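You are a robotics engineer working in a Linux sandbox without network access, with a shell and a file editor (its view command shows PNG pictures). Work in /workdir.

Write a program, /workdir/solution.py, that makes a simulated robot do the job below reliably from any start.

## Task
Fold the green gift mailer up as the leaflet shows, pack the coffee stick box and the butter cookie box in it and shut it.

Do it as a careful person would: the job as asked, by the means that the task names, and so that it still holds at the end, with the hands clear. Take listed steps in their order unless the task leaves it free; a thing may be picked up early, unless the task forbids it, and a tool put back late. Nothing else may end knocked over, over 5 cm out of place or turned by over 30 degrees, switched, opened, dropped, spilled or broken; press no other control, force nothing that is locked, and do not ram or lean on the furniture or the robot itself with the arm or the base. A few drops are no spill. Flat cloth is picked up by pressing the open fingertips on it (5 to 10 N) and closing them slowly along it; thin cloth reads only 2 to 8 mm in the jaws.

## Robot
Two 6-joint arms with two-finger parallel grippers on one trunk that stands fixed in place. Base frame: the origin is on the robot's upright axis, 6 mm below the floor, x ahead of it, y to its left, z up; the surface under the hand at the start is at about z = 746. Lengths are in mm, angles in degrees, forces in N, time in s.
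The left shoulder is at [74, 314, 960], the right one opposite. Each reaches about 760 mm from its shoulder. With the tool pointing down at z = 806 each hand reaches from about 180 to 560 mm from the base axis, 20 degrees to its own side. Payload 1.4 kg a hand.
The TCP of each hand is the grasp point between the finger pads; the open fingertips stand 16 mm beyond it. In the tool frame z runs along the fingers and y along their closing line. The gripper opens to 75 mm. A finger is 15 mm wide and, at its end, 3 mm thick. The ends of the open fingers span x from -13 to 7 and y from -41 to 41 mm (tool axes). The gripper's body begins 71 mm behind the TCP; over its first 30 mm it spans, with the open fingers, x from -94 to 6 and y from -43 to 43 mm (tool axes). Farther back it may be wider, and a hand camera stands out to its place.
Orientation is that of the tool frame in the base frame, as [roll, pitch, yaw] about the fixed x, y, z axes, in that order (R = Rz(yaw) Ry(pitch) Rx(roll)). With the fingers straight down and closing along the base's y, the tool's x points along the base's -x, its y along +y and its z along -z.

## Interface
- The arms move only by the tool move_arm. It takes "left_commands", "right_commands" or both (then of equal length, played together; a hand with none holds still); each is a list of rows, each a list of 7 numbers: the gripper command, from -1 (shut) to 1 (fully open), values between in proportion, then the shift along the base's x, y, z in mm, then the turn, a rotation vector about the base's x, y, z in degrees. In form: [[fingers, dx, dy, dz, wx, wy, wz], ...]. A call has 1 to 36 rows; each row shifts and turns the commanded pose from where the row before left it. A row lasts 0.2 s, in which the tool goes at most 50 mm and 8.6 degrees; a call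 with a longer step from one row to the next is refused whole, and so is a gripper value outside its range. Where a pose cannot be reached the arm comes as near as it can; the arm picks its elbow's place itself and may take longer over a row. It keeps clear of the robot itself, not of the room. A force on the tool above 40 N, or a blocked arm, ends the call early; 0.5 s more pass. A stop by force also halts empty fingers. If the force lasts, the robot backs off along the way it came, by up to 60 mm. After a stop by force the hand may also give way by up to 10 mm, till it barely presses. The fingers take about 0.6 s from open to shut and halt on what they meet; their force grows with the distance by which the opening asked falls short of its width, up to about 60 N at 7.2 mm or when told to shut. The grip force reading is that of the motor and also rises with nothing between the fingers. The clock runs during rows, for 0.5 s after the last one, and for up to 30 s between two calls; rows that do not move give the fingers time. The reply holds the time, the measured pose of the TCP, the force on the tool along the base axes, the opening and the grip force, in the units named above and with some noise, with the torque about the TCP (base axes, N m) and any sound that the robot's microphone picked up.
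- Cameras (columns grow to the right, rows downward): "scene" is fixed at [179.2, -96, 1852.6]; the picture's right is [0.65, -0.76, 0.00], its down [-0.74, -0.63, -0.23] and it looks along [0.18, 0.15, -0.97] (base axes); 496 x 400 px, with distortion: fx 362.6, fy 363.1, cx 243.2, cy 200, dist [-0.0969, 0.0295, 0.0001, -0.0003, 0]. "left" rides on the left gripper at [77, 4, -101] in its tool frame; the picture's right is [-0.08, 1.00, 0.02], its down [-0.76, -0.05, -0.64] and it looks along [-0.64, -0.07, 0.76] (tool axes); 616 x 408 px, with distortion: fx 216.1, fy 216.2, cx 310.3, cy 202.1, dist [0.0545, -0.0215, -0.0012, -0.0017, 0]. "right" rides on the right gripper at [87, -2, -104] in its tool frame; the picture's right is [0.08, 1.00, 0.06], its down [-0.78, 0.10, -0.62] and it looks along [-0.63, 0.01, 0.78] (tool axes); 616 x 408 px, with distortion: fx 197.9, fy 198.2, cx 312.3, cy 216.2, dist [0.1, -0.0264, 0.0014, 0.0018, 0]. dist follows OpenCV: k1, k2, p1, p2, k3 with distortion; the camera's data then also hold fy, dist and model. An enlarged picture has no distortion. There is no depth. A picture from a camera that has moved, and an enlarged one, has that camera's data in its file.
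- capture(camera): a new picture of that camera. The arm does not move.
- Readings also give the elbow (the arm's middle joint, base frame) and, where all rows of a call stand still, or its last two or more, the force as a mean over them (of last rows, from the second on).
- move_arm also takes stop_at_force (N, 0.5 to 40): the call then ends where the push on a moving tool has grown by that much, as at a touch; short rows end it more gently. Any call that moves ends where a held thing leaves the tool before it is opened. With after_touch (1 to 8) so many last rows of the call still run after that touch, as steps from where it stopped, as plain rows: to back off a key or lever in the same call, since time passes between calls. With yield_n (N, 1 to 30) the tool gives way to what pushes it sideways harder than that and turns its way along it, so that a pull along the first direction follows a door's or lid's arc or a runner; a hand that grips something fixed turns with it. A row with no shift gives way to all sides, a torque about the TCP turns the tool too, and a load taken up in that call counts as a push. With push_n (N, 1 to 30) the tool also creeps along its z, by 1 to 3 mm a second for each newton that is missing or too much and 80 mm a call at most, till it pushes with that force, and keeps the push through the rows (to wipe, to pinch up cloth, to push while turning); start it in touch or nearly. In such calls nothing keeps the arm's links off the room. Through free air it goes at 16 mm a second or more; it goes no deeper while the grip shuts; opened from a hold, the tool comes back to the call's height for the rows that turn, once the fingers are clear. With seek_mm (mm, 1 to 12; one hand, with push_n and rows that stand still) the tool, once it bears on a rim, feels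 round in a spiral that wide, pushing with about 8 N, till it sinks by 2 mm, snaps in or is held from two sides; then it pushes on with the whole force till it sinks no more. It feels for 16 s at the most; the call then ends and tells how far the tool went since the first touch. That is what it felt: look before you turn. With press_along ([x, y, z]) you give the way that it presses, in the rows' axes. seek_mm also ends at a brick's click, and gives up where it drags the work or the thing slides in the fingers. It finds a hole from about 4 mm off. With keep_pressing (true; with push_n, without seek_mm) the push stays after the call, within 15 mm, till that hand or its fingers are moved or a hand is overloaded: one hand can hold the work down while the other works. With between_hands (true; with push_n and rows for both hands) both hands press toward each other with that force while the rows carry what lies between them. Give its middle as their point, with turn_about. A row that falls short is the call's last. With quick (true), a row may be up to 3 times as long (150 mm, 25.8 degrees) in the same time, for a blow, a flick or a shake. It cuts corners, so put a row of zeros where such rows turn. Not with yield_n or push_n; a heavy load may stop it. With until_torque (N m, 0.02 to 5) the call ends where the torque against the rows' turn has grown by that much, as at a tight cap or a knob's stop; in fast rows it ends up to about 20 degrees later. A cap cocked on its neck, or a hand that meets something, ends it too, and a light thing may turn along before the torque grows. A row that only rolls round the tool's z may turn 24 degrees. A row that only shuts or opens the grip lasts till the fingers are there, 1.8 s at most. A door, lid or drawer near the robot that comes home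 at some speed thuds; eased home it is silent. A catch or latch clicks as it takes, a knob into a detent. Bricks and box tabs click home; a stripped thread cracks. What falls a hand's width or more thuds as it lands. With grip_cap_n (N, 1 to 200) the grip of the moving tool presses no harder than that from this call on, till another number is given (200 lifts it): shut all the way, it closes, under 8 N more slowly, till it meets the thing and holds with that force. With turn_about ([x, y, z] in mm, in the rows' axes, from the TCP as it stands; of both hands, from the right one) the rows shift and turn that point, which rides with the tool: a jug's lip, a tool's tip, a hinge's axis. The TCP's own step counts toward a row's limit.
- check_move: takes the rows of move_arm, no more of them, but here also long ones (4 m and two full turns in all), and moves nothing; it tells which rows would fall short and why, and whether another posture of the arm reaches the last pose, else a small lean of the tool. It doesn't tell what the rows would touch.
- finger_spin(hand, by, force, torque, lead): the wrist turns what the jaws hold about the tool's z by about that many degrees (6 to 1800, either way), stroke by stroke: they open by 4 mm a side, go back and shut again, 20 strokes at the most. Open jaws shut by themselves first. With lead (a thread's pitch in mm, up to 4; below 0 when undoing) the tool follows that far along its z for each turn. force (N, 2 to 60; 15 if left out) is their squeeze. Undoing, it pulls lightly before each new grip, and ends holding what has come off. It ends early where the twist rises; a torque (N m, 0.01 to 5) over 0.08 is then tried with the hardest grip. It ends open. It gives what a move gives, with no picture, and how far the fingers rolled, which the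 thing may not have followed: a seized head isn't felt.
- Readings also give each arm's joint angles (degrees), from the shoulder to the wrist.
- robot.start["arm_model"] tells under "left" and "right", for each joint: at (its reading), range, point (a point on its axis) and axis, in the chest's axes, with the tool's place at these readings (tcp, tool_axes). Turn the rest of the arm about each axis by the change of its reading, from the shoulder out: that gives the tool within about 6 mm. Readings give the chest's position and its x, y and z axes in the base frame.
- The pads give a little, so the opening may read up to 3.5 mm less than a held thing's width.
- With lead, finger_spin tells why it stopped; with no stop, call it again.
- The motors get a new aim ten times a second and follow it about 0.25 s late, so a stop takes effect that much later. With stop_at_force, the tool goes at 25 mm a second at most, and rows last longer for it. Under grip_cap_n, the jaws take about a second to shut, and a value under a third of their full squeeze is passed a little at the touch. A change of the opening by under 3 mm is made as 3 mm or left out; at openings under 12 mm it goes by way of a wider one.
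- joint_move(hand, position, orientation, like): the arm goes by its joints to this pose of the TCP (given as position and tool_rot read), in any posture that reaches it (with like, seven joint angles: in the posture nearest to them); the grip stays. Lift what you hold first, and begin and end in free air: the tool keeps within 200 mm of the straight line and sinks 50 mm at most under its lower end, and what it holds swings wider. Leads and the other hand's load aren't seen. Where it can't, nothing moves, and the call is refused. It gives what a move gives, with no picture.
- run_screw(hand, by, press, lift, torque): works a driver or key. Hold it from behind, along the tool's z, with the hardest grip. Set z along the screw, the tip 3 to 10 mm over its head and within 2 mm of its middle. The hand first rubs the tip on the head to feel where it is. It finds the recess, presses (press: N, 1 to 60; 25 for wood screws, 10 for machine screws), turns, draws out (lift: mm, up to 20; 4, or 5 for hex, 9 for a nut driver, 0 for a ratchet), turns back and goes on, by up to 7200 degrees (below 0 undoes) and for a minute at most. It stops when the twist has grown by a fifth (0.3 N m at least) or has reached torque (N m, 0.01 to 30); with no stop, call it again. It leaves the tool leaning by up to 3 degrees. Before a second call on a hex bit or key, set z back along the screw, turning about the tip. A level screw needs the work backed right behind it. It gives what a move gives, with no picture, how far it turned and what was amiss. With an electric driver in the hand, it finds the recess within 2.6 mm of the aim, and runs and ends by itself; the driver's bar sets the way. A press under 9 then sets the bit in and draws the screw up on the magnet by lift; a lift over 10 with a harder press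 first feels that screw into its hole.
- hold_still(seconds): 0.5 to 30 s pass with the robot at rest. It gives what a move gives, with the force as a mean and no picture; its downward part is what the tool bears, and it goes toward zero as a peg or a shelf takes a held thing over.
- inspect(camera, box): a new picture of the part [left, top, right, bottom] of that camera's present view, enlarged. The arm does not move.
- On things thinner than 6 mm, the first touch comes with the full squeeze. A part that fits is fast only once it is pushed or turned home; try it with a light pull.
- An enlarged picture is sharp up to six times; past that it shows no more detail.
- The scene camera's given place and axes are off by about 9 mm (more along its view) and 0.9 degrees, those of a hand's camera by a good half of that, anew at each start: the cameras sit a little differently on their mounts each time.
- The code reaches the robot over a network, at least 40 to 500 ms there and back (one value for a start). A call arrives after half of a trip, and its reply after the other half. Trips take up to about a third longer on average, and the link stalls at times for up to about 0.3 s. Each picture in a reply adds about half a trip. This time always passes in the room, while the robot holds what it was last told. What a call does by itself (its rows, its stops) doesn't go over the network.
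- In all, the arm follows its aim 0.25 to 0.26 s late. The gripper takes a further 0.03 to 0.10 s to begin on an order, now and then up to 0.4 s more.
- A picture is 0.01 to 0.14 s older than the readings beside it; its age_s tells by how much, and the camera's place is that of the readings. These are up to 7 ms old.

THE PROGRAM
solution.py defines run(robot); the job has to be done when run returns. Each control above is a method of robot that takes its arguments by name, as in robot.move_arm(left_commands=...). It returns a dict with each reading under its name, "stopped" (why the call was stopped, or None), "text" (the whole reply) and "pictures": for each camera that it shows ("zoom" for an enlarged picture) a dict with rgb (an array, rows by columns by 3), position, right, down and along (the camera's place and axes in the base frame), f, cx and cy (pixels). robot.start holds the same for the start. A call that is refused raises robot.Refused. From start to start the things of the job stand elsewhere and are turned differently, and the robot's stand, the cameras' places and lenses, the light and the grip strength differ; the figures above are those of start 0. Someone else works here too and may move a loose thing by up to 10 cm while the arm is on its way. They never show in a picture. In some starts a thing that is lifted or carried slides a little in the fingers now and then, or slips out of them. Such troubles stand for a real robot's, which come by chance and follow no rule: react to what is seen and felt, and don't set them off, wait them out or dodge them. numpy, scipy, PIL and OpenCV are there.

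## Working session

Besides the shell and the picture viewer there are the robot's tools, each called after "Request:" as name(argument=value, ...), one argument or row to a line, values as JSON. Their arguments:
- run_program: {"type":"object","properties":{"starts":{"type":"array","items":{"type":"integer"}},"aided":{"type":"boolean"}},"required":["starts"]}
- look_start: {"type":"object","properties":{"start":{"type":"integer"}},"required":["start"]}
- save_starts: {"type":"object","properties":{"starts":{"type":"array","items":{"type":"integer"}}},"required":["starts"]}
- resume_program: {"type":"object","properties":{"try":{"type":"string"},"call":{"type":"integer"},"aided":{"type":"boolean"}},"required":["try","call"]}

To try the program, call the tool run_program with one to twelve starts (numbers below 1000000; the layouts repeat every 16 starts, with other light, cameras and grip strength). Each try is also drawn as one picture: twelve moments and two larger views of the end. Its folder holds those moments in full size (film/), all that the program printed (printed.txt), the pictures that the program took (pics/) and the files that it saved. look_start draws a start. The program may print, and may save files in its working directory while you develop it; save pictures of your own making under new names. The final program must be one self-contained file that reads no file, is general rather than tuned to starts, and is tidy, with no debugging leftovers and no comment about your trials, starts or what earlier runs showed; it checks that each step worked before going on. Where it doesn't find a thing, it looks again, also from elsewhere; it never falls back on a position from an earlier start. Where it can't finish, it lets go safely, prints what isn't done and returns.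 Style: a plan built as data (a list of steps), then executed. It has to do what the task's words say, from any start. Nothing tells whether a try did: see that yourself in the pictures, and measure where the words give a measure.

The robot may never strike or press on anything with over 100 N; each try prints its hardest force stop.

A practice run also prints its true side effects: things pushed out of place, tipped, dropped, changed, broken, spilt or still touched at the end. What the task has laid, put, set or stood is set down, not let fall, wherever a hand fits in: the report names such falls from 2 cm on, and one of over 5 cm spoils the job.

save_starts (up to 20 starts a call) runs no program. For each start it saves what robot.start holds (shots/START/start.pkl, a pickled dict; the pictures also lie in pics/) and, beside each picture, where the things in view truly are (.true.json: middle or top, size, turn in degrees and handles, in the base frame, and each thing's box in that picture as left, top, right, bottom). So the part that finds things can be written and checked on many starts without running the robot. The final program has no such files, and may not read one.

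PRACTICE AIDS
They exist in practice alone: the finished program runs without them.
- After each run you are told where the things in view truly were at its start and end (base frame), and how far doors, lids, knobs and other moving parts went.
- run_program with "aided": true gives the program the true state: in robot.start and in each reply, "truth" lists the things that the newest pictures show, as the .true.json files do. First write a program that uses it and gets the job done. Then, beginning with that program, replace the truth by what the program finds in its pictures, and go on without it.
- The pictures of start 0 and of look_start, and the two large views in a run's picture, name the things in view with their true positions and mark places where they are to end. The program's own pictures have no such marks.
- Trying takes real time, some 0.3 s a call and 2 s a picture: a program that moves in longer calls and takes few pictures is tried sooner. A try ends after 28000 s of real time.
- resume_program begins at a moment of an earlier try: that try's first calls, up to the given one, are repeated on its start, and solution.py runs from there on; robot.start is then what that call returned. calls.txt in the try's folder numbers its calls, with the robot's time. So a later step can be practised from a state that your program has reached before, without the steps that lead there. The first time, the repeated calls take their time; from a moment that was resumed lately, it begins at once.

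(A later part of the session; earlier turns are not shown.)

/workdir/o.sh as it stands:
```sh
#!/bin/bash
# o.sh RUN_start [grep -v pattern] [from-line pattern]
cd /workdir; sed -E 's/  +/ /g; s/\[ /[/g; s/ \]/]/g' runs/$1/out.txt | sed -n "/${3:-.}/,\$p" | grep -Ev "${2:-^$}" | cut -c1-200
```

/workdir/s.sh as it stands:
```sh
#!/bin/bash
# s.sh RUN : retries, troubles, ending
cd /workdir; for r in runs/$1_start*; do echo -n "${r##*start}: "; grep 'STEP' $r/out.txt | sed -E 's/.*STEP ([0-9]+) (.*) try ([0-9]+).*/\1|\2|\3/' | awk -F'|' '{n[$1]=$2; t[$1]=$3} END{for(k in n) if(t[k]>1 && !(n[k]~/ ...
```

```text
start 86: the program ran to its end; ended at 1356 s after 917 calls; force stops 0; side effects: none; picture: runs/057_start86/film.png
truly, at the start (base frame, mm): green gift mailer middle [420.0, 94.0, 749.0], turned -83.0 degrees; coffee stick box middle [431.0, 354.0, 757.0], turned 154.0 degrees; green gift mailer inside top [424.0, 94.0, 750.0], turned -83.0 degrees; butter cookie box middle [316.0, -341.0, 757.0], turned 35.0 degrees; green gift mailer left front ear middle [324.0, 191.0, 749.0], turned to -0.0 degrees (shut 90.0, open 0.0); green gift mailer left wall top middle [402.0, 247.0, 749.0], turned to 0.0 degrees (shut 90.0, open 0.0); green gift mailer left outer wall middle [406.0, 213.0, 749.0], turned to -0.0 degrees (shut 90.0, open 0.0); green gift mailer left inner wall middle [397.0, 281.0, 749.0], turned to 0.0 degrees (shut 90.0, open 0.0); green gift mailer right front ear middle [350.0, -24.0, 749.0], turned to -0.0 degrees (shut 90.0, open 0.0); green gift mailer front wall middle [336.0, 83.0, 749.0], turned to 0.0 degrees (shut 90.0, open 0.0); green gift mailer left back ear middle [491.0, 212.0, 749.0], turned to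 0.0 degrees (shut 90.0, open 0.0); green gift mailer right wall top middle [439.0, -60.0, 749.0], turned to 0.0 degrees (shut 90.0, open 0.0); green gift mailer right outer wall middle [435.0, -25.0, 749.0], turned to -0.0 degrees (shut 90.0, open 0.0); green gift mailer right inner wall middle [443.0, -94.0, 749.0], turned to 0.0 degrees (shut 90.0, open 0.0); green gift mailer back wall middle [505.0, 104.0, 749.0], turned to -0.0 degrees (shut 90.0, open 0.0); green gift mailer left lid wing middle [577.0, 214.0, 749.0], turned to 0.0 degrees (shut 90.0, open 0.0)
truly, at the end (base frame, mm): green gift mailer middle [391.0, 1.0, 749.0], turned -91.0 degrees; yellow station plug middle [359.0, -499.0, 753.0], turned 77.0 degrees; purple station plug middle [351.0, -533.0, 753.0], turned 77.0 degrees; red station plug middle [367.0, -465.0, 753.0], turned 77.0 degrees; green station plug middle [578.0, 445.0, 753.0], turned -106.0 degrees; blue station plug middle [586.0, 479.0, 753.0], turned -103.0 degrees; green gift mailer right wall top middle [390.0, -85.0, 812.0], turned to 81.9 degrees (shut 90.0, open 0.0)
truly, parts that move: green gift mailer left front ear turns from 90 (shut) to 0 (open) degrees: -0 at the start, -72.7 to 157.1 on the way, 89.5 at the end; green gift mailer left wall top turns from 90 (shut) to 0 (open) degrees: 0 at the start, -0.1 to 99 on the way, 81.3 at the end; green gift mailer left outer wall turns from 90 (shut) to 0 (open) degrees: -0 at the start, -0 to 90.4 on the way, 89.6 at the end; green gift mailer left inner wall turns from 90 (shut) to 0 (open) degrees: 0 at the start, 0 to 103.6 on the way, 98 at the end; green gift mailer right front ear turns from 90 (shut) to 0 (open) degrees: -0 at the start, -72.7 to 157.8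 on the way, 89.6 at the end; green gift mailer front wall turns from 90 (shut) to 0 (open) degrees: 0 at the start, 0 to 159.4 on the way, 89.3 at the end; green gift mailer left back ear turns from 90 (shut) to 0 (open) degrees: 0 at the start, 0 to 156.3 on the way, 89.5 at the end; green gift mailer right wall top turns from 90 (shut) to 0 (open) degrees: 0 at the start, -0.1 to 99.3 on the way, 81.9 at the end

start 87: the program ran to its end; ended at 1316 s after 857 calls; force stops 0; side effects: none; picture: runs/057_start87/film.png
truly, at the start (base frame, mm): green gift mailer middle [476.0, 193.0, 747.0], turned -77.0 degrees; coffee stick box middle [549.0, 512.0, 755.0], turned 91.0 degrees; green gift mailer inside top [480.0, 194.0, 748.0], turned -77.0 degrees; butter cookie box middle [535.0, -143.0, 755.0], turned -154.0 degrees; green gift mailer left inner wall middle [435.0, 377.0, 747.0], turned to 0.0 degrees (shut 90.0, open 0.0); green gift mailer left wall top middle [442.0, 344.0, 747.0], turned to 0.0 degrees (shut 90.0, open 0.0); blue station plug middle [552.0, 724.0, 750.0], turned -99.0 degrees; green station plug middle [579.0, 611.0, 750.0], turned 127.0 degrees; green gift mailer left front ear middle [370.0, 280.0, 747.0], turned to -0.0 degrees (shut 90.0, open 0.0); green gift mailer left outer wall middle [450.0, 310.0, 747.0], turned to -0.0 degrees (shut 90.0, open 0.0); yellow station plug middle [690.0, -316.0, 750.0], turned 98.0 degrees; purple station plug middle [695.0, -351.0, 750.0], turned 98.0 degrees; red station plug middle [685.0, -281.0, 750.0], turned 98.0 degrees
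truly, at the end (base frame, mm): green gift mailer middle [429.0, 8.0, 747.0], turned -89.0 degrees; green station plug middle [579.0, 611.0, 750.0], turned 127.0 degrees; green gift mailer left wall top middle [428.0, 93.0, 810.0], turned to 81.9 degrees (shut 90.0, open 0.0); blue station plug middle [552.0, 724.0, 750.0], turned -99.0 degrees; green gift mailer left outer wall middle [428.0, 96.0, 778.0], turned to 89.6 degrees (shut 90.0, open 0.0); green gift mailer left inner wall middle [428.0, 89.0, 780.0], turned to 97.3 degrees (shut 90.0, open 0.0); green gift mailer left lid wing middle [429.0, 83.0, 784.0], turned to 95.2 degrees (shut 90.0, open 0.0)
truly, parts that move: green gift mailer left inner wall turns from 90 (shut) to 0 (open) degrees: 0 at the start, 0 to 110.7 on the way, 97.3 at the end; green gift mailer left wall top turns from 90 (shut) to 0 (open) degrees: 0 at the start, -0.1 to 98.2 on the way, 81.9 at the end; green gift mailer left front ear turns from 90 (shut) to 0 (open) degrees: -0 at the start, -70 to 157.5 on the way, 89.5 at the end; green gift mailer left outer wall turns from 90 (shut) to 0 (open) degrees: -0 at the start, -0.1 to 90.4 on the way, 89.6 at the end; green gift mailer left back ear turns from 90 (shut) to 0 (open) degrees: 0 at the start, 0 to 155.2 on the way, 89.5 at the end; green gift mailer left lid wing turns from 90 (shut) to 0 (open) degrees: 0 at the start, -3.1 to 167.2 on the way, 95.2 at the end; green gift mailer front wall turns from 90 (shut) to 0 (open) degrees: 0 at the start, 0 to 158.6 on the way, 89.3 at the end; green gift mailer back wall turns from 90 (shut) to 0 (open) degrees: -0 at the start, -0.1 to 91.2 on the way, 91 at the end

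start 88: the program ran to its end; ended at 1090 s after 883 calls; force stops 0; side effects: none; picture: runs/057_start88/film.png
truly, at the start (base frame, mm): green gift mailer middle [474.0, 123.0, 734.0], turned -90.0 degrees; coffee stick box middle [491.0, 416.0, 742.0], turned -50.0 degrees; green gift mailer inside top [478.0, 123.0, 735.0], turned -90.0 degrees; butter cookie box middle [354.0, -275.0, 742.0], turned 48.0 degrees; green gift mailer right front ear middle [391.0, 14.0, 734.0], turned to -0.0 degrees (shut 90.0, open 0.0); green gift mailer front wall middle [389.0, 123.0, 734.0], turned to 0.0 degrees (shut 90.0, open 0.0); green gift mailer right wall top middle [475.0, -32.0, 734.0], turned to 0.0 degrees (shut 90.0, open 0.0); green gift mailer right outer wall middle [475.0, 3.0, 734.0], turned to -0.0 degrees (shut 90.0, open 0.0); green gift mailer right inner wall middle [475.0, -66.0, 734.0], turned to 0.0 degrees (shut 90.0, open 0.0); green gift mailer left front ear middle [390.0, 231.0, 734.0], turned to -0.0 degrees (shut 90.0, open 0.0); green gift mailer right back ear middle [559.0, 15.0, 734.0], turned to 0.0 degrees (shut 90.0, open 0.0); green gift mailer back wall middle [560.0, 124.0, 734.0], turned to -0.0 degrees (shut 90.0, open 0.0); green gift mailer left outer wall middle [474.0, 243.0, 734.0], turned to -0.0 degrees (shut 90.0, open 0.0); green gift mailer left inner wall middle [474.0, 312.0, 734.0], turned to 0.0 degrees (shut 90.0, open 0.0); green gift mailer left wall top middle [474.0, 278.0, 734.0], turned to 0.0 degrees (shut 90.0, open 0.0); green gift mailer right lid wing middle [645.0, 24.0, 734.0], turned to 0.0 degrees (shut 90.0, open 0.0)
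truly, at the end (base frame, mm): green gift mailer middle [394.0, 3.0, 734.0], turned -92.0 degrees; purple station plug middle [525.0, -482.0, 738.0], turned 88.0 degrees; yellow station plug middle [527.0, -447.0, 738.0], turned 88.0 degrees; red station plug middle [528.0, -412.0, 738.0], turned 88.0 degrees; green station plug middle [581.0, 491.0, 738.0], turned 95.0 degrees; blue station plug middle [581.0, 624.0, 738.0], turned -124.0 degrees; green gift mailer right wall top middle [392.0, -82.0, 798.0], turned to 80.8 degrees (shut 90.0, open 0.0); green gift mailer right outer wall middle [392.0, -85.0, 766.0], turned to 89.6 degrees (shut 90.0, open 0.0); green gift mailer right inner wall middle [392.0, -78.0, 767.0], turned to 98.4 degrees (shut 90.0, open 0.0); green gift mailer right lid wing middle [393.0, -72.0, 772.0], turned to 93.6 degrees (shut 90.0, open 0.0); green gift mailer left wall top middle [396.0, 88.0, 797.0], turned to 82.9 degrees (shut 90.0, open 0.0)
truly, parts that move: green gift mailer right front ear turns from 90 (shut) to 0 (open) degrees: -0 at the start, -71.3 to 158.5 on the way, 89.6 at the end; green gift mailer front wall turns from 90 (shut) to 0 (open) degrees: 0 at the start, 0 to 159 on the way, 89.3 at the end; green gift mailer right wall top turns from 90 (shut) to 0 (open) degrees: 0 at the start, -0.3 to 99.2 on the way, 80.8 at the end; green gift mailer right outer wall turns from 90 (shut) to 0 (open) degrees: -0 at the start, -2.9 to 90.4 on the way, 89.6 at the end; green gift mailer right inner wall turns from 90 (shut) to 0 (open) degrees: 0 at the start, -0.1 to 108.8 on the way, 98.4 at the end; green gift mailer left front ear turns from 90 (shut) to 0 (open) degrees: -0 at the start, -71.3 to 157.8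 on the way, 89.5 at the end; green gift mailer right back ear turns from 90 (shut) to 0 (open) degrees: 0 at the start, 0 to 155.4 on the way, 89.5 at the end; green gift mailer back wall turns from 90 (shut) to 0 (open) degrees: -0 at the start, -0 to 91.2 on the way, 91.1 at the end

start 89: the program ran to its end; ended at 1524 s after 966 calls; force stops 0; side effects: none; picture: runs/057_start89/film.png
truly, at the start (base frame, mm): green gift mailer middle [396.0, -95.0, 751.0], turned -136.0 degrees; coffee stick box middle [444.0, 147.0, 759.0], turned -47.0 degrees; green gift mailer inside top [399.0, -98.0, 753.0], turned -136.0 degrees; butter cookie box middle [293.0, -418.0, 759.0], turned 104.0 degrees; green gift mailer right back ear middle [377.0, -231.0, 751.0], turned to 0.0 degrees (shut 90.0, open 0.0); green gift mailer right wall top middle [285.0, -202.0, 751.0], turned to 0.0 degrees (shut 90.0, open 0.0); green gift mailer right outer wall middle [310.0, -178.0, 751.0], turned to -0.0 degrees (shut 90.0, open 0.0); green gift mailer front wall middle [337.0, -33.0, 751.0], turned to 0.0 degrees (shut 90.0, open 0.0); green gift mailer right lid wing middle [442.0, -286.0, 751.0], turned to 0.0 degrees (shut 90.0, open 0.0); green gift mailer right inner wall middle [260.0, -226.0, 751.0], turned to 0.0 degrees (shut 90.0, open 0.0); green gift mailer back wall middle [456.0, -156.0, 751.0], turned to -0.0 degrees (shut 90.0, open 0.0); green gift mailer right front ear middle [260.0, -110.0, 751.0], turned to -0.0 degrees (shut 90.0, open 0.0); green gift mailer left front ear middle [416.0, 41.0, 751.0], turned to -0.0 degrees (shut 90.0, open 0.0); green gift mailer lid middle [514.0, -217.0, 751.0], turned to -0.0 degrees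 (shut 90.0, open 0.0); green gift mailer left outer wall middle [483.0, -11.0, 751.0], turned to -0.0 degrees (shut 90.0, open 0.0); green gift mailer tuck flap middle [570.0, -274.0, 751.0], turned to -0.0 degrees (shut 90.0, open 0.0)
truly, at the end (base frame, mm): green gift mailer middle [389.0, 0.0, 751.0], turned -91.0 degrees; red station plug middle [379.0, -618.0, 755.0], turned 78.0 degrees; yellow station plug middle [371.0, -652.0, 755.0], turned 78.0 degrees; purple station plug middle [364.0, -687.0, 755.0], turned 78.0 degrees; green station plug middle [568.0, 294.0, 756.0], turned 78.0 degrees; blue station plug middle [583.0, 311.0, 755.0], turned -110.0 degrees; green gift mailer right wall top middle [387.0, -85.0, 815.0], turned to 81.5 degrees (shut 90.0, open 0.0); green gift mailer left wall top middle [391.0, 85.0, 815.0], turned to 81.2 degrees (shut 90.0, open 0.0)
truly, parts that move: green gift mailer right back ear turns from 90 (shut) to 0 (open) degrees: 0 at the start, 0 to 154.3 on the way, 89.5 at the end; green gift mailer right wall top turns from 90 (shut) to 0 (open) degrees: 0 at the start, -0.1 to 98.9 on the way, 81.5 at the end; green gift mailer right outer wall turns from 90 (shut) to 0 (open) degrees: -0 at the start, -0.2 to 90.5 on the way, 89.6 at the end; green gift mailer front wall turns from 90 (shut) to 0 (open) degrees: 0 at the start, 0 to 158.6 on the way, 89.3 at the end; green gift mailer right lid wing turns from 90 (shut) to 0 (open) degrees: 0 at the start, 0 to 167.5 on the way, 95.9 at the end; green gift mailer right inner wall turns from 90 (shut) to 0 (open) degrees: 0 at the start, 0 to 107.5 on the way, 97.8 at the end; green gift mailer back wall turns from 90 (shut) to 0 (open) degrees: -0 at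 the start, -0.1 to 91.2 on the way, 91 at the end; green gift mailer right front ear turns from 90 (shut) to 0 (open) degrees: -0 at the start, -70.1 to 158.4 on the way, 89.5 at the end

start 91: the program ran to its end; ended at 248 s after 170 calls; force stops 0; side effects: none; picture: runs/057_start91/film.png
truly, at the start (base frame, mm): green gift mailer middle [467.0, 121.0, 732.0], turned -53.0 degrees; coffee stick box middle [461.0, 444.0, 740.0], turned 5.0 degrees; green gift mailer inside top [470.0, 123.0, 734.0], turned -53.0 degrees; butter cookie box middle [624.0, -179.0, 740.0], turned 99.0 degrees; green gift mailer left inner wall middle [354.0, 272.0, 732.0], turned to 0.0 degrees (shut 90.0, open 0.0); purple station plug middle [718.0, -411.0, 736.0], turned 100.0 degrees; yellow station plug middle [712.0, -377.0, 736.0], turned 100.0 degrees; green gift mailer left wall top middle [374.0, 245.0, 732.0], turned to 0.0 degrees (shut 90.0, open 0.0); red station plug middle [706.0, -342.0, 736.0], turned 100.0 degrees; blue station plug middle [534.0, 612.0, 736.0], turned -82.0 degrees; green gift mailer left outer wall middle [395.0, 217.0, 732.0], turned to -0.0 degrees (shut 90.0, open 0.0); green gift mailer left back ear middle [469.0, 258.0, 732.0], turned to 0.0 degrees (shut 90.0, open 0.0); green station plug middle [585.0, 536.0, 736.0], turned 158.0 degrees; green gift mailer left front ear middle [335.0, 157.0, 732.0], turned to -0.0 degrees (shut 90.0, open 0.0)
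truly, at the end (base frame, mm): green gift mailer middle [467.0, 121.0, 732.0], turned -53.0 degrees; coffee stick box middle [461.0, 444.0, 740.0], turned 5.0 degrees; green gift mailer inside top [470.0, 123.0, 734.0], turned -53.0 degrees; butter cookie box middle [561.0, -290.0, 740.0], turned 97.0 degrees; green gift mailer left inner wall middle [354.0, 272.0, 732.0], turned to 0.0 degrees (shut 90.0, open 0.0); green gift mailer left wall top middle [374.0, 245.0, 732.0], turned to 0.0 degrees (shut 90.0, open 0.0); blue station plug middle [534.0, 612.0, 736.0], turned -82.0 degrees; green gift mailer left outer wall middle [395.0, 217.0, 732.0], turned to -0.0 degrees (shut 90.0, open 0.0); green gift mailer left back ear middle [469.0, 258.0, 732.0], turned to 0.0 degrees (shut 90.0, open 0.0); green station plug middle [585.0, 536.0, 736.0], turned 158.0 degrees; green gift mailer left front ear middle [335.0, 157.0, 732.0], turned to -0.0 degrees (shut 90.0, open 0.0); green gift mailer left lid wing middle [543.0, 302.0, 732.0], turned to 0.0 degrees (shut 90.0, open 0.0)
truly, parts that move: green gift mailer left inner wall turns from 90 (shut) to 0 (open) degrees: 0 at the start, 0 to 0 on the way, 0 at the end; green gift mailer left wall top turns from 90 (shut) to 0 (open) degrees: 0 at the start, 0 to 0 on the way, 0 at the end; green gift mailer left outer wall turns from 90 (shut) to 0 (open) degrees: -0 at the start, -0 to -0 on the way, -0 at the end; green gift mailer left back ear turns from 90 (shut) to 0 (open) degrees: 0 at the start, 0 to 0 on the way, 0 at the end; green gift mailer left front ear turns from 90 (shut) to 0 (open) degrees: -0 at the start, -0 to -0 on the way, -0 at the end; green gift mailer left lid wing turns from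 90 (shut) to 0 (open) degrees: 0 at the start, 0 to 0 on the way, 0 at the end; green gift mailer lid turns from 90 (shut) to 0 (open) degrees: -0 at the start, -0 to -0 on the way, -0 at the end; green gift mailer back wall turns from 90 (shut) to 0 (open) degrees: -0 at the start, -0 to -0 on the way, -0 at the end

start 92: the program ran to its end; ended at 1176 s after 967 calls; force stops 0; side effects: none; picture: runs/057_start92/film.png
truly, at the start (base frame, mm): green gift mailer middle [348.0, 222.0, 751.0], turned -63.0 degrees; coffee stick box middle [382.0, 553.0, 759.0], turned 104.0 degrees; green gift mailer inside top [351.0, 224.0, 753.0], turned -63.0 degrees; butter cookie box middle [454.0, -106.0, 759.0], turned 8.0 degrees; green gift mailer left back ear middle [374.0, 357.0, 751.0], turned to 0.0 degrees (shut 90.0, open 0.0); green gift mailer left outer wall middle [293.0, 329.0, 751.0], turned to -0.0 degrees (shut 90.0, open 0.0); green gift mailer left wall top middle [278.0, 360.0, 751.0], turned to 0.0 degrees (shut 90.0, open 0.0); green gift mailer left inner wall middle [262.0, 391.0, 751.0], turned to 0.0 degrees (shut 90.0, open 0.0); green gift mailer left lid wing middle [454.0, 388.0, 751.0], turned to 0.0 degrees (shut 90.0, open 0.0); green gift mailer back wall middle [424.0, 261.0, 751.0], turned to -0.0 degrees (shut 90.0, open 0.0); green gift mailer left front ear middle [223.0, 281.0, 751.0], turned to -0.0 degrees (shut 90.0, open 0.0); green gift mailer lid middle [499.0, 299.0, 751.0], turned to -0.0 degrees (shut 90.0, open 0.0); green gift mailer front wall middle [272.0, 184.0, 751.0], turned to 0.0 degrees (shut 90.0, open 0.0); green gift mailer tuck flap middle [570.0, 335.0, 751.0], turned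 to -0.0 degrees (shut 90.0, open 0.0); green gift mailer right back ear middle [472.0, 163.0, 751.0], turned to 0.0 degrees (shut 90.0, open 0.0); green gift mailer right lid wing middle [544.0, 209.0, 751.0], turned to 0.0 degrees (shut 90.0, open 0.0)
truly, at the end (base frame, mm): green gift mailer middle [389.0, -1.0, 751.0], turned -90.0 degrees; green station plug middle [421.0, 687.0, 755.0], turned 64.0 degrees; blue station plug middle [429.0, 742.0, 755.0], turned -132.0 degrees; green gift mailer left wall top middle [389.0, 85.0, 815.0], turned to 80.5 degrees (shut 90.0, open 0.0); purple station plug middle [597.0, -329.0, 755.0], turned 101.0 degrees; green gift mailer left outer wall middle [389.0, 88.0, 783.0], turned to 89.6 degrees (shut 90.0, open 0.0); yellow station plug middle [590.0, -294.0, 755.0], turned 101.0 degrees; green gift mailer left inner wall middle [389.0, 81.0, 784.0], turned to 98.7 degrees (shut 90.0, open 0.0)
truly, parts that move: green gift mailer left back ear turns from 90 (shut) to 0 (open) degrees: 0 at the start, 0 to 156.4 on the way, 89.5 at the end; green gift mailer left outer wall turns from 90 (shut) to 0 (open) degrees: -0 at the start, -0.1 to 90.9 on the way, 89.6 at the end; green gift mailer left wall top turns from 90 (shut) to 0 (open) degrees: 0 at the start, -0.1 to 99.4 on the way, 80.5 at the end; green gift mailer left inner wall turns from 90 (shut) to 0 (open) degrees: 0 at the start, -0.7 to 109.4 on the way, 98.7 at the end; green gift mailer left lid wing turns from 90 (shut) to 0 (open) degrees: 0 at the start, 0 to 168.2 on the way, 94.4 at the end; green gift mailer back wall turns from 90 (shut) to 0 (open) degrees: -0 at the start, -0.1 to 91.2 on the way, 91 at the end; green gift mailer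 left front ear turns from 90 (shut) to 0 (open) degrees: -0 at the start, -68.5 to 158 on the way, 89.5 at the end; green gift mailer lid turns from 90 (shut) to 0 (open) degrees: -0 at the start, -1.6 to 91.4 on the way, 91.4 at the end

start 94: the program ran to its end; ended at 1224 s after 978 calls; force stops 0; side effects: none; picture: runs/057_start94/film.png
truly, at the start (base frame, mm): green gift mailer middle [403.0, 41.0, 750.0], turned -70.0 degrees; coffee stick box middle [471.0, 357.0, 758.0], turned -102.0 degrees; green gift mailer inside top [407.0, 42.0, 752.0], turned -70.0 degrees; butter cookie box middle [540.0, -222.0, 758.0], turned -85.0 degrees; green gift mailer left wall top middle [349.0, 186.0, 750.0], turned to 0.0 degrees (shut 90.0, open 0.0); green gift mailer left outer wall middle [361.0, 153.0, 750.0], turned to -0.0 degrees (shut 90.0, open 0.0); green gift mailer left inner wall middle [337.0, 218.0, 750.0], turned to 0.0 degrees (shut 90.0, open 0.0); green gift mailer left back ear middle [444.0, 172.0, 750.0], turned to 0.0 degrees (shut 90.0, open 0.0); green gift mailer left front ear middle [286.0, 113.0, 750.0], turned to -0.0 degrees (shut 90.0, open 0.0); green gift mailer back wall middle [483.0, 70.0, 750.0], turned to -0.0 degrees (shut 90.0, open 0.0); green gift mailer front wall middle [323.0, 11.0, 750.0], turned to 0.0 degrees (shut 90.0, open 0.0); green gift mailer left lid wing middle [527.0, 194.0, 750.0], turned to 0.0 degrees (shut 90.0, open 0.0); green gift mailer lid middle [562.0, 100.0, 750.0], turned to -0.0 degrees (shut 90.0, open 0.0); green gift mailer right outer wall middle [445.0, -72.0, 750.0], turned to -0.0 degrees (shut 90.0, open 0.0); green gift mailer right back ear middle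 [520.0, -32.0, 750.0], turned to 0.0 degrees (shut 90.0, open 0.0); green gift mailer right front ear middle [362.0, -91.0, 750.0], turned to -0.0 degrees (shut 90.0, open 0.0)
truly, at the end (base frame, mm): green gift mailer middle [386.0, 0.0, 750.0], turned -90.0 degrees; green station plug middle [504.0, 525.0, 755.0], turned -85.0 degrees; blue station plug middle [507.0, 571.0, 754.0], turned -125.0 degrees; yellow station plug middle [579.0, -439.0, 754.0], turned 94.0 degrees; red station plug middle [576.0, -405.0, 754.0], turned 94.0 degrees; purple station plug middle [581.0, -474.0, 754.0], turned 94.0 degrees; green gift mailer right wall top middle [385.0, -85.0, 814.0], turned to 81.1 degrees (shut 90.0, open 0.0); green gift mailer right outer wall middle [385.0, -88.0, 782.0], turned to 89.6 degrees (shut 90.0, open 0.0); green gift mailer right inner wall middle [385.0, -81.0, 783.0], turned to 98.1 degrees (shut 90.0, open 0.0); green gift mailer right lid wing middle [387.0, -75.0, 788.0], turned to 95.6 degrees (shut 90.0, open 0.0)
truly, parts that move: green gift mailer left wall top turns from 90 (shut) to 0 (open) degrees: 0 at the start, -0.1 to 98.2 on the way, 79.8 at the end; green gift mailer left outer wall turns from 90 (shut) to 0 (open) degrees: -0 at the start, -0 to 90.4 on the way, 89.6 at the end; green gift mailer left inner wall turns from 90 (shut) to 0 (open) degrees: 0 at the start, 0 to 110.9 on the way, 99.5 at the end; green gift mailer left back ear turns from 90 (shut) to 0 (open) degrees: 0 at the start, 0 to 156.9 on the way, 89.5 at the end; green gift mailer left front ear turns from 90 (shut) to 0 (open) degrees: -0 at the start, -72.1 to 157.3 on the way, 89.5 at the end; green gift mailer back wall turns from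 90 (shut) to 0 (open) degrees: -0 at the start, -0 to 91.2 on the way, 91 at the end; green gift mailer front wall turns from 90 (shut) to 0 (open) degrees: 0 at the start, 0 to 159.2 on the way, 89.3 at the end; green gift mailer left lid wing turns from 90 (shut) to 0 (open) degrees: 0 at the start, 0 to 169.2 on the way, 95.2 at the end

start 95: the program ran to its end; ended at 1079 s after 887 calls; force stops 0; side effects: none; picture: runs/057_start95/film.png
truly, at the start (base frame, mm): green gift mailer middle [372.0, 36.0, 750.0], turned -97.0 degrees; coffee stick box middle [484.0, 309.0, 758.0], turned -63.0 degrees; green gift mailer inside top [376.0, 35.0, 752.0], turned -97.0 degrees; butter cookie box middle [377.0, -385.0, 758.0], turned -45.0 degrees; green gift mailer left wall top middle [391.0, 189.0, 750.0], turned to 0.0 degrees (shut 90.0, open 0.0); green gift mailer left inner wall middle [395.0, 223.0, 750.0], turned to 0.0 degrees (shut 90.0, open 0.0); green gift mailer left outer wall middle [386.0, 155.0, 750.0], turned to -0.0 degrees (shut 90.0, open 0.0); green gift mailer left front ear middle [302.0, 154.0, 750.0], turned to -0.0 degrees (shut 90.0, open 0.0); green gift mailer left back ear middle [469.0, 133.0, 750.0], turned to 0.0 degrees (shut 90.0, open 0.0); green gift mailer right inner wall middle [349.0, -152.0, 750.0], turned to 0.0 degrees (shut 90.0, open 0.0); green gift mailer right wall top middle [353.0, -118.0, 750.0], turned to 0.0 degrees (shut 90.0, open 0.0); green gift mailer front wall middle [287.0, 46.0, 750.0], turned to 0.0 degrees (shut 90.0, open 0.0); green gift mailer right front ear middle [275.0, -62.0, 750.0], turned to -0.0 degrees (shut 90.0, open 0.0); green gift mailer right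 outer wall middle [357.0, -83.0, 750.0], turned to -0.0 degrees (shut 90.0, open 0.0); green gift mailer back wall middle [457.0, 25.0, 750.0], turned to -0.0 degrees (shut 90.0, open 0.0); green gift mailer right back ear middle [442.0, -83.0, 750.0], turned to 0.0 degrees (shut 90.0, open 0.0)
truly, at the end (base frame, mm): green gift mailer middle [381.0, 4.0, 750.0], turned -88.0 degrees; red station plug middle [383.0, -509.0, 754.0], turned 80.0 degrees; yellow station plug middle [377.0, -543.0, 754.0], turned 80.0 degrees; purple station plug middle [370.0, -578.0, 754.0], turned 80.0 degrees; green station plug middle [542.0, 410.0, 755.0], turned -99.0 degrees; blue station plug middle [608.0, 444.0, 755.0], turned -134.0 degrees; green gift mailer right wall top middle [384.0, -81.0, 814.0], turned to 82.0 degrees (shut 90.0, open 0.0); green gift mailer right outer wall middle [384.0, -85.0, 782.0], turned to 89.6 degrees (shut 90.0, open 0.0); green gift mailer right inner wall middle [384.0, -77.0, 783.0], turned to 97.3 degrees (shut 90.0, open 0.0); green gift mailer right lid wing middle [385.0, -71.0, 788.0], turned to 95.0 degrees (shut 90.0, open 0.0); green gift mailer left wall top middle [378.0, 89.0, 814.0], turned to 81.4 degrees (shut 90.0, open 0.0)
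truly, parts that move: green gift mailer left wall top turns from 90 (shut) to 0 (open) degrees: 0 at the start, -0.1 to 99.7 on the way, 81.4 at the end; green gift mailer left inner wall turns from 90 (shut) to 0 (open) degrees: 0 at the start, 0 to 110.7 on the way, 97.9 at the end; green gift mailer left outer wall turns from 90 (shut) to 0 (open) degrees: -0 at the start, -0 to 90.4 on the way, 89.6 at the end; green gift mailer left front ear turns from 90 (shut) to 0 (open) degrees: -0 at the start, -42.7 to 156.8 on the way, 89.5 at the end; green gift mailer left back ear turns from 90 (shut) to 0 (open) degrees: 0 at the start, 0 to 153.8 on the way, 89.5 at the end; green gift mailer right inner wall turns from 90 (shut) to 0 (open) degrees: 0 at the start, 0 to 106.4 on the way, 97.3 at the end; green gift mailer right wall top turns from 90 (shut) to 0 (open) degrees: 0 at the start, -0.1 to 99.2 on the way, 82 at the end; green gift mailer front wall turns from 90 (shut) to 0 (open) degrees: 0 at the start, 0 to 150.5 on the way, 89.3 at the end

start 96: the program ran to its end; ended at 1180 s after 899 calls; force stops 0; side effects: none; picture: runs/057_start96/film.png
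truly, at the start (base frame, mm): green gift mailer middle [480.0, 100.0, 747.0], turned -78.0 degrees; coffee stick box middle [521.0, 375.0, 755.0], turned 156.0 degrees; green gift mailer inside top [484.0, 101.0, 749.0], turned -78.0 degrees; butter cookie box middle [474.0, -286.0, 755.0], turned 88.0 degrees; green gift mailer right front ear middle [420.0, -23.0, 747.0], turned to -0.0 degrees (shut 90.0, open 0.0); green gift mailer front wall middle [397.0, 83.0, 747.0], turned to 0.0 degrees (shut 90.0, open 0.0); green gift mailer right wall top middle [511.0, -52.0, 747.0], turned to 0.0 degrees (shut 90.0, open 0.0); green gift mailer right outer wall middle [504.0, -17.0, 747.0], turned to -0.0 degrees (shut 90.0, open 0.0); green gift mailer right inner wall middle [518.0, -85.0, 747.0], turned to 0.0 degrees (shut 90.0, open 0.0); green gift mailer left front ear middle [376.0, 190.0, 747.0], turned to -0.0 degrees (shut 90.0, open 0.0); green gift mailer right back ear middle [584.0, 11.0, 747.0], turned to 0.0 degrees (shut 90.0, open 0.0); green gift mailer back wall middle [564.0, 117.0, 747.0], turned to -0.0 degrees (shut 90.0, open 0.0); green gift mailer left outer wall middle [456.0, 218.0, 747.0], turned to -0.0 degrees (shut 90.0, open 0.0); green gift mailer left inner wall middle [442.0, 285.0, 747.0], turned to 0.0 degrees (shut 90.0, open 0.0); green gift mailer left wall top middle [449.0, 252.0, 747.0], turned to 0.0 degrees (shut 90.0, open 0.0); green gift mailer right lid wing middle [666.0, 36.0, 747.0], turned to 0.0 degrees (shut 90.0, open 0.0)
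truly, at the end (base frame, mm): green gift mailer middle [393.0, 1.0, 747.0], turned -91.0 degrees; purple station plug middle [552.0, -501.0, 751.0], turned 86.0 degrees; yellow station plug middle [554.0, -466.0, 751.0], turned 86.0 degrees; red station plug middle [557.0, -431.0, 751.0], turned 86.0 degrees; green station plug middle [611.0, 460.0, 751.0], turned -75.0 degrees; blue station plug middle [617.0, 521.0, 751.0], turned -95.0 degrees; green gift mailer left wall top middle [394.0, 86.0, 811.0], turned to 82.6 degrees (shut 90.0, open 0.0); green gift mailer left outer wall middle [394.0, 89.0, 779.0], turned to 89.6 degrees (shut 90.0, open 0.0); green gift mailer right wall top middle [392.0, -84.0, 811.0], turned to 82.1 degrees (shut 90.0, open 0.0)
truly, parts that move: green gift mailer right front ear turns from 90 (shut) to 0 (open) degrees: -0 at the start, -66 to 155.8 on the way, 89.5 at the end; green gift mailer front wall turns from 90 (shut) to 0 (open) degrees: 0 at the start, 0 to 157.3 on the way, 89.3 at the end; green gift mailer right wall top turns from 90 (shut) to 0 (open) degrees: 0 at the start, -0.1 to 99.3 on the way, 82.1 at the end; green gift mailer right outer wall turns from 90 (shut) to 0 (open) degrees: -0 at the start, -0 to 90.4 on the way, 89.6 at the end; green gift mailer right inner wall turns from 90 (shut) to 0 (open) degrees: 0 at the start, 0 to 108 on the way, 97.2 at the end; green gift mailer left front ear turns from 90 (shut) to 0 (open) degrees: -0 at the start, -66 to 156.9 on the way, 89.5 at the end; green gift mailer right back ear turns from 90 (shut) to 0 (open) degrees: 0 at the start, 0 to 156 on the way, 89.5 at the end; green gift mailer back wall turns from 90 (shut) to 0 (open) degrees: -0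 at the start, -0 to 91.2 on the way, 91.1 at the end
```

```bash
cd /workdir; ./s.sh 057; ./o.sh 057_start85 xxx 'right side wall' | tail -32 | cut -c1-150; ./o.sh 057_start91 xxx 'goal' | cut -c1-150
```

```text
83: slide blank before robot x2;  front wall x3; 
    [930] LOOK 0.82 moved [ 1. -0.7 0.1] err [1.8 0.7 0. 0.2] lid 94/nan tuck 82/nan
84:  front wall x2; 
    [835] LOOK 0.81 moved [ 0.4 -0.6 0.1] err [2. 0.3 0. 0.2] lid 96/nan tuck 84/nan
85: get cookie box out of way x5; slide blank before robot x2;  front wall x3; lock right side wall x2; 
    [80] TROUBLE the butter cookie box is not where it was
    [101] TROUBLE the butter cookie box is not where it was
    [120] TROUBLE the butter cookie box is not where it was
    [141] TROUBLE the butter cookie box is not where it was
    [755] TROUBLE a move ended early: right hand out of reach, approached as far as the arm can: row 1 (row 1: the arm would meet the other arm; short by 
    [759] TROUBLE a move ended early: left hand out of reach, approached as far as the arm can: row 1 (row 1: the arm would meet the other arm; short by 1
    [764] TROUBLE a move ended early: left hand out of reach, approached as far as the arm can: row 1 (row 1: the arm would meet the other arm; short by 4
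    [767] STOPPED
86: slide blank before robot x2;  front wall x3; 
    [915] LOOK 0.77 moved [ 0.3 -0.2 0.2] err [ 1.3 0.2 0. -0.3] lid 86/nan tuck 86/nan
87: slide blank before robot x2; 
    [855] LOOK 0.77 moved [ 0.3 0.3 -0. ] err [1.6 0.7 0. 0. ] lid 96/nan tuck 84/nan
88: slide blank before robot x2;  front wall x2; 
    [881] LOOK 0.84 moved [ 1.4 0.8 -0. ] err [1.2 0.3 0. 0.2] lid 96/nan tuck 81/nan
89: slide blank before robot x2;  front wall x2; lock left side wall x2; pack coffee box x2; 
    [626] TROUBLE the left hand is off its path
    [749] TROUBLE the coffee stick box is not where it was
    [964] LOOK 0.83 moved [1.2 0.9 0.1] err [ 1.6 -0.8 0. 0.4] lid 96/91 tuck 84/88
91: get cookie box out of way x7; 
    [170] Not done: get the cookie box out of the way; slide the blank before th
92: slide blank before robot x2;  front wall x3; lock left side wall x2; 
    [636] TROUBLE the left hand is off its path
    [965] LOOK 0.81 moved [ 1.1 -0.2 0.1] err [ 1.6 1.5 0. -0.1] lid 96/nan tuck 84/nan Rtop 82/94! Rinner 98/86!
94: slide blank before robot x2;  front wall x2; lock left side wall x2; 
    [640] TROUBLE the tabs of the left side wall did not click
    [976] LOOK 0.81 moved [ 1.9 -0.1 0.2] err [2.4 0.4 0. 0.2] lid 86/nan tuck 85/nan
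95:  front wall x2; lock left side wall x2; 
    [567] TROUBLE the left hand is off its path
    [885] LOOK 0.77 moved [0.6 0.9 0. ] err [1. 1. 0. 0.] lid 96/nan tuck 84/nan
96: slide blank before robot x2;  front wall x2; 
    [897] LOOK 0.74 moved [1.2 0.6 0.1] err [ 2. 0.1 0. -0.1] lid 87/nan tuck 86/nan
[721] STEP 22 raise and lock the right side wall try 1 time 894.9 real 1187
[727] squared [11.2 -89.6 29.4]
[733] fol [-18. -203. 11.3] [1.3 -6.1 -2.8] 0.68 0.0
[735] PEEK rocked moved [-1. 1.9 8. -0.] tilt 5 
[738] fol [-18. -195.5 32.6] [2.3 -3.6 -1.] 1.74 0.0
[740] fol [-18. -181.3 55.9] [3.1 0.7 2.6] 2.38 0.0
[741] fol [-18. -165.4 72.1] [2.4 2.9 2.7] 2.24 9.8
[742] fol [-18. -147.3 85.6] [1.2 1.5 0.9] 1.88 39.8
[743] fol [-18. -127. 94.4] [-0.9 0.8 0.6] 1.8 70.2
[744] fol [-18. -105.7 98.1] [-1.3 -0.6 -2.1] 1.7 74.1
[745] fol [-18. -84.7 96.8] [-2.3 -1.5 -3.7] 1.63 74.1
[746] fol [-18. -65.3 90.8] [0.6 -6.4 -3.7] 1.19 74.1
[747] fol [-18. -58.2 91.3] [0.5 -5.2 -6.1] 1.26 61.6
[748] fol [-18. -51.2 89.6] [1.3 -3.6 -3.2] 0.48 47.6
[749] fol [-18. -47.6 83.2] [1.6 -1.3 1.5] 0.18 47.6
[750] fol [-18. -44.2 76.5] [1.7 -1.2 1.5] 0.84 44.9
[751] fol [-18. -41.9 68.3] [1.8 -1.4 2.] 1.54 44.9
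[752] fol [-18. -41.3 58.9] [1.5 0.2 -0.7] 2.3 44.9
[753] fol [-18. -43.5 47.3] [1.6 1.3 0.7] 2.71 41.7
[754] fol [-18. -48.7 36.5] [1.7 2.4 1.8] 3.39 38.2
[755] NOTE None {'right hand out of reach, approached as far as the arm can': 'row 1 (row 1: the arm would meet the other arm; short by 10.0 mm and 1.
[755] TROUBLE a move ended early: right hand out of reach, approached as far as the arm can: row 1 (row 1: the arm would meet the other arm; short by 
[758] PEEK trouble moved [-0.9 2.5 0. 0.5] tilt 0 Rbe=90 Router=90 Rtop=99 Rinner=43
[759] NOTE None {'left hand out of reach, approached as far as the arm can': 'row 1 (row 1: the arm would meet the other arm; short by 18.0 mm and 3.0
[759] TROUBLE a move ended early: left hand out of reach, approached as far as the arm can: row 1 (row 1: the arm would meet the other arm; short by 1
[762] PEEK trouble moved [-0.9 2.5 0. 0.5] tilt 0 Rbe=90 Router=90 Rtop=99 Rinner=46
[763] STEP 22 raise and lock the right side wall try 2 time 933.2 real 1272
[764] NOTE None {'left hand out of reach, approached as far as the arm can': 'row 1 (row 1: the arm would meet the other arm; short by 46.0 mm and 4.0
[764] TROUBLE a move ended early: left hand out of reach, approached as far as the arm can: row 1 (row 1: the arm would meet the other arm; short by 4
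[767] PEEK trouble moved [-0.9 2.5 0. 0.5] tilt 0 Rbe=90 Router=90 Rtop=99 Rinner=46
[767] STOPPED
[767] END real 1277
[88] goal [440. 9.] 2.2 drift [22.1 -14.5] crowding 5.67
[89] STEP 6 get the coffee box out of the way try 1 time 131.7 real 124
[90] STEP 7 get the cookie box out of the way try 1 time 133.0 real 125
[90] draw near [642. -189. 761.5] [-66.5 -111.7 0.]
[104] STEP 7 get the cookie box out of the way try 2 time 153.0 real 144
[114] box butter cookie box [474. 417. 752.] 176.0 0.72
[114] box butter cookie box [579. -297. 752.] 100.0 0.68
[114] box butter cookie box [459. 378. 752.] 172.0 0.46
[114] box butter cookie box [303. 318. 752.] 120.0 0.36
[115] STEP 7 get the cookie box out of the way try 3 time 169.8 real 162
[125] box butter cookie box [471. 417. 752.] 176.0 0.7
[125] box butter cookie box [579. -297. 752.] 96.0 0.7
[125] box butter cookie box [459. 378. 752.] 172.0 0.44
[125] box butter cookie box [303. 318. 752.] 120.0 0.36
[126] STEP 7 get the cookie box out of the way try 4 time 184.9 real 179
[136] box butter cookie box [474. 417. 752.] 176.0 0.74
[136] box butter cookie box [579. -297. 752.] 96.0 0.7
[136] box butter cookie box [459. 378. 752.] 172.0 0.47
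[136] box butter cookie box [303. 318. 752.] 120.0 0.38
[137] STEP 7 get the cookie box out of the way try 5 time 200.4 real 197
[147] box butter cookie box [579. -297. 752.] 96.0 0.72
[147] box butter cookie box [471. 417. 752.] 176.0 0.69
[147] box butter cookie box [456. 378. 752.] 172.0 0.45
[147] box butter cookie box [303. 318. 752.] 120.0 0.37
[148] STEP 7 get the cookie box out of the way try 6 time 215.7 real 216
[158] box butter cookie box [579. -297. 752.] 100.0 0.73
[158] box butter cookie box [471. 417. 752.] 176.0 0.7
[158] box butter cookie box [459. 378. 752.] 172.0 0.45
[158] box butter cookie box [303. 318. 752.] 120.0 0.36
[159] STEP 7 get the cookie box out of the way try 7 time 231.0 real 234
[169] box butter cookie box [474. 420. 752.] 0.0 0.72
[169] box butter cookie box [579. -297. 752.] 100.0 0.7
[169] box butter cookie box [459. 381. 752.] 172.0 0.49
[169] box butter cookie box [303. 318. 752.] 120.0 0.36
[170] Not done: get the cookie box out of the way; slide the blank before th
[170] END real 252
```

```bash
cd /workdir && sed -n 150,277p dev/calib.py; ./o.sh 057_start85 xxx 'box' | head -48 | cut -c1-130
```

```text
    return len(arm.sights) >= 0.6 * count


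# ---------------------------------------------------------------- the table and the two boxes

class Carton:
    """A box to be packed, either brown or yellow."""

    def __init__(self, name, size, colour):
        self.name, self.size, self.colour = name, vec(*size), colour
        self.place = self.print = self.side = self.inside = None
        self.packed = False

    def corners(self, place, margin=0.0):
        return apply(place, block((-1, 1), (-1, 1), (-1, 1)) * (self.size / 2 + vec(margin, margin, 0)))

    def rim(self, place):
        return apply(place, block(np.linspace(-1, 1, 7), (-1, 1), (0,)) * self.size / 2)

    def grips(self):
        """Poses of the tool, in the box's frame, that take it across its width; the best come first."""
        return [pose(R, (5 - self.size[2] / 2) * Z - R @ CORNER) for lean in (10, 20, 0, 30, 40) for way in (1, -1)
                for R in [attitude(way * X, lean)]]

    def outline_fit(self, views, place):
        """For each of the box's four sides, how well the pictures show an edge there with nothing beyond it (up to 1)."""
        scores, counts = np.zeros(4), np.full(4, 0.5)
        for view in views:
            pixels = view.project(self.corners(place))
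            a = cv2.convexHull(pixels.astype(np.float32), returnPoints=False)[:, 0]
            b, share = np.roll(a, -1), np.linspace(0.1, 0.9, 9)[:, None, None]
            a, b = a[a // 2 != b // 2], b[a // 2 != b // 2]
            along = pixels[b] - pixels[a]
            normal = along[:, ::-1] * (1, -1) / (np.linalg.norm(along, axis=1)[:, None] + 1e-6)
            lines = [pixels[a] + share * along + step * normal for step in (-1.3, 1.3, 3.9, 6.5)]
            steps = np.linalg.norm(np.diff([np.log(sample(view.smooth, line) + 12) for line in lines], axis=0), axis=-1)
            seen = view.shows(lines[0]) & view.shows(lines[-1])
            sides = np.where(a // 4 == b // 4, a // 4, 2 + a // 2 % 2)
            scores += np.bincount(sides, ((steps[0] - steps[1:].max(0)) / (steps.max(0) + 0.06) * seen).sum(0), 4)
            counts += np.bincount(sides, seen.sum(0), 4)
        return scores / counts

    def fit(self, views, place, heights=(0,)):
        """The pose near the given one at which the box's outline fits the pictures best, and how well its weakest side does."""
        def worth(tried):
            return self.outline_fit(views, tried).sum()

        found, sight = [], place[:3, 3] - views[0].place[:3, 3]
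        for height in heights:
            tried = pose(p=sight * height / sight[2]) @ place
            for shifts in (block((0,), range(-12, 13, 2), range(-8, 9, 2)), block(range(-20, 21), (0,), (0,))):
                tried = max((tried @ pose(turn(Z * yaw), (x, y, 0)) for x, y, yaw in shifts), key=worth)
            found.append(climb(worth, tried, (2, 1, 0.5)))
        place, _ = max(found, key=lambda best: best[1])
        return place, self.outline_fit(views, place).min()

    def top(self, view, place, margin=-2):
        """The fine detail that a picture shows on the box's top and in a margin round it, with a pixel for each mm."""
        x, y = np.meshgrid(*(np.arange(-half, half + 0.1) for half in self.size[:2] / 2 + margin), indexing="ij")
        pixels = view.project(apply(place, np.stack([x, y, np.full(x.shape, self.size[2] / 2)], -1)))
        light = np.log(sample(view.smooth, pixels)[..., :2].mean(2) + 12)
        detail = cv2.GaussianBlur(light, (0, 0), 1) - cv2.GaussianBlur(light, (0, 0), 2)
        return detail / (np.sqrt(cv2.GaussianBlur(detail ** 2, (0, 0), 3)) + 0.005) * view.shows(pixels)

    def match(self, view, place):
        """The pose, within 3 cm of the given one, at which a picture shows the box's print, and how well (up to 1)."""
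        def likeness(tried):
            _, score, _, (y, x) = cv2.minMaxLoc(cv2.matchTemplate(self.top(view, tried, 28), self.print, cv2.TM_CCORR_NORMED))
            return tried @ pose(p=(x - 30, y - 30, 0)), score

        for changes in (block((0, 180), range(-40, 41, 4), (0,)), block((0,), range(-2, 3), range(-6, 7, 2))):
            place, score = max((likeness(place @ pose(turn(Z * (a + b)), Z * height)) for a, b, height in changes),
                               key=lambda found: found[1])
        return place, score

    def colour_at(self, views, place):
        """Whether a box at this pose looks brown or yellow against the table."""
        balance = 0.0
        for view in views:
            inside = np.zeros_like(view.blocked)
            fill(inside, view.project(self.corners(place, -2)))
            around = cv2.morphologyEx(view.smooth, cv2.MORPH_CLOSE, np.ones((101, 101)))
            r, g, b = ((view.smooth + 3) / (around + 3))[inside > view.blocked].T
            if len(r) > 60:
                balance += np.mean((g < 0.7) & (r < 0.78)) - np.mean((b < 0.8 * r) & (r > 0.74) & (g > 0.7))
        return "brown" if balance > 0 else "yellow"

    def outline_map(self, edges, yaw, cell):
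        """For each spot of a map of edges, how well all four sides of the box's top show round it (up to 2)."""
        ends = self.corners(pose(turn(Z * yaw)))[[4, 6, 2, 0], 1::-1] / cell + 24
        across = cv2.GaussianBlur((edges * np.exp(-2j * np.radians(yaw))).real, (0, 0), 0.7)
        sides = []
        for k in range(4):
            line = cv2.line(np.zeros((49, 49), np.uint8), *np.round(16 * ends[[k, k - 3]]).astype(int), 255, 1, cv2.LINE_AA, 4)
            sides.append((-1) ** k * cv2.filter2D(across, -1, line / line.sum()))
        return np.min(sides, 0) + np.mean(sides, 0)

    def find(self, views, table):
        """Looks for the box all over a table of the given height."""
        edges = edge_map(views, table + self.size[2], 3)
        maps = np.array([self.outline_map(edges, yaw, 3) for yaw in range(0, 180, 4)])
        worth = maps.max(0)
        for _ in range(4):
            _, score, _, (column, row) = cv2.minMaxLoc(worth)
            cv2.circle(worth, (column, row), 13, -2, -1)
            place = pose(turn(Z * 4 * maps[:, row, column].argmax()), LOW + (3 * row, 3 * column, table + self.size[2] / 2))
            say('box', self.name, place[:3, 3], heading(place), score)
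            if score > 0.65 and self.colour_at(views, place) == self.colour:
                self.place = place
                return True
        return False


def edge_map(views, height, cell):
    """The edges that pictures agree on in a level plane, as complex numbers whose phase is twice their normal's direction."""
    total = seen = 0
    for view in views:
        light, valid = view.from_above(np.log(view.smooth + 12), height, LOW, HIGH, cell)
        dx, dy = np.gradient(light, axis=(0, 1))
        edges, valid = ((dx + 1j * dy) ** 2).sum(2), cv2.erode(valid.astype(np.uint8), disc(1))
        total, seen = total + valid * edges / (np.abs(edges) + 0.0036), seen + valid
    return total / (seen + 0.5)


class Table:
    """A map of how far each spot of the table lies from its edge and from what else stands on it."""
    CELL = 3.0

[73] box coffee stick box [420. 390. 752.] 28.0 1.12
[73] box butter cookie box [534. -204. 752.] 128.0 1.02
[73] goal [376. -15.] 3.0 drift [-6.1 -3.2] crowding 2.08
[74] STEP 6 get the coffee box out of the way try 1 time 102.0 real 108
[75] STEP 7 get the cookie box out of the way try 1 time 103.1 real 109
[75] aside cookie [420. -350.] 180.0 36.06
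[80] BOX butter 0.14 [70.2 -358.5 8.] err [0.4 -0.1 0. -0.1] 0
[80] TROUBLE the butter cookie box is not where it was
[83] PEEK trouble moved [0.2 -0.1 0. 0.] tilt 0 
[86] STEP 7 get the cookie box out of the way try 2 time 114.0 real 121
[96] box butter cookie box [534. -201. 752.] 128.0 0.97
[96] aside cookie [420. -350.] 180.0 36.06
[101] BOX butter 0.05 [68.7 -357.5 11.] err [1.9 0.9 3. 1.3] 0
[101] TROUBLE the butter cookie box is not where it was
[104] PEEK trouble moved [0.2 -0.1 0. 0.] tilt 0 
[107] STEP 7 get the cookie box out of the way try 3 time 137.9 real 148
[117] box butter cookie box [537. -204. 752.] 128.0 1.0
[117] aside cookie [420. -350.] 180.0 36.06
[120] BOX butter 0.18 [69.6 -359. 8.] err [0.1 0.6 0. -0.1] 0
[120] TROUBLE the butter cookie box is not where it was
[123] PEEK trouble moved [0.2 -0.1 0. 0.] tilt 0 
[126] STEP 7 get the cookie box out of the way try 4 time 159.9 real 177
[136] box butter cookie box [537. -204. 752.] 128.0 1.01
[136] aside cookie [420. -350.] 180.0 36.06
[141] BOX butter 0.17 [69. -357.1 8.] err [2.1 0.6 0. 0.5] 0
[141] TROUBLE the butter cookie box is not where it was
[144] PEEK trouble moved [0.2 -0.1 0. 0.] tilt 0 
[147] STEP 7 get the cookie box out of the way try 5 time 183.7 real 205
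[157] box butter cookie box [537. -201. 752.] 128.0 1.0
[157] aside cookie [420. -350.] 180.0 36.06
[162] BOX butter 0.28 [68.4 -357.5 11.] err [1.9 1.3 3. -0.5] 0
[167] load 42.5
[168] load 42.5
[169] load 42.5
[174] BOX butter 0.55 [-83.2 -457.6 2.] err [-8.6 -1.4 -6. 0.9] 0
[175] STEP 8 slide the blank before the robot try 1 time 219.0 real 249
[178] blank scene 0.83 [345.6 108.4 744.] 20.46
[178] off [24.2 -126.5 -17.5]
[200] blank scene 0.85 [370.2 4.5 744.] 6.24
[200] off [-0.3 -22.6 -3.2]
[201] STEP 8 slide the blank before the robot try 2 time 249.0 real 301
[204] blank scene 0.85 [370.4 4.4 744.] 6.23
[204] off [-0.3 -22.6 -3.2]
[221] blank scene 0.85 [370.5 -9.5 744.] 4.38
[221] off [-0.7 -8.7 -1.4]
[222] STEP 9 calibrate the left arm try 1 time 272.1 real 335
[225] cal left 0.85 [0.7 1.7 -0.2 0.1 0. 0.]
[228] cal left 0.86 [-2.1 -1.6 0.3 -0.9 0.3 0.]
```

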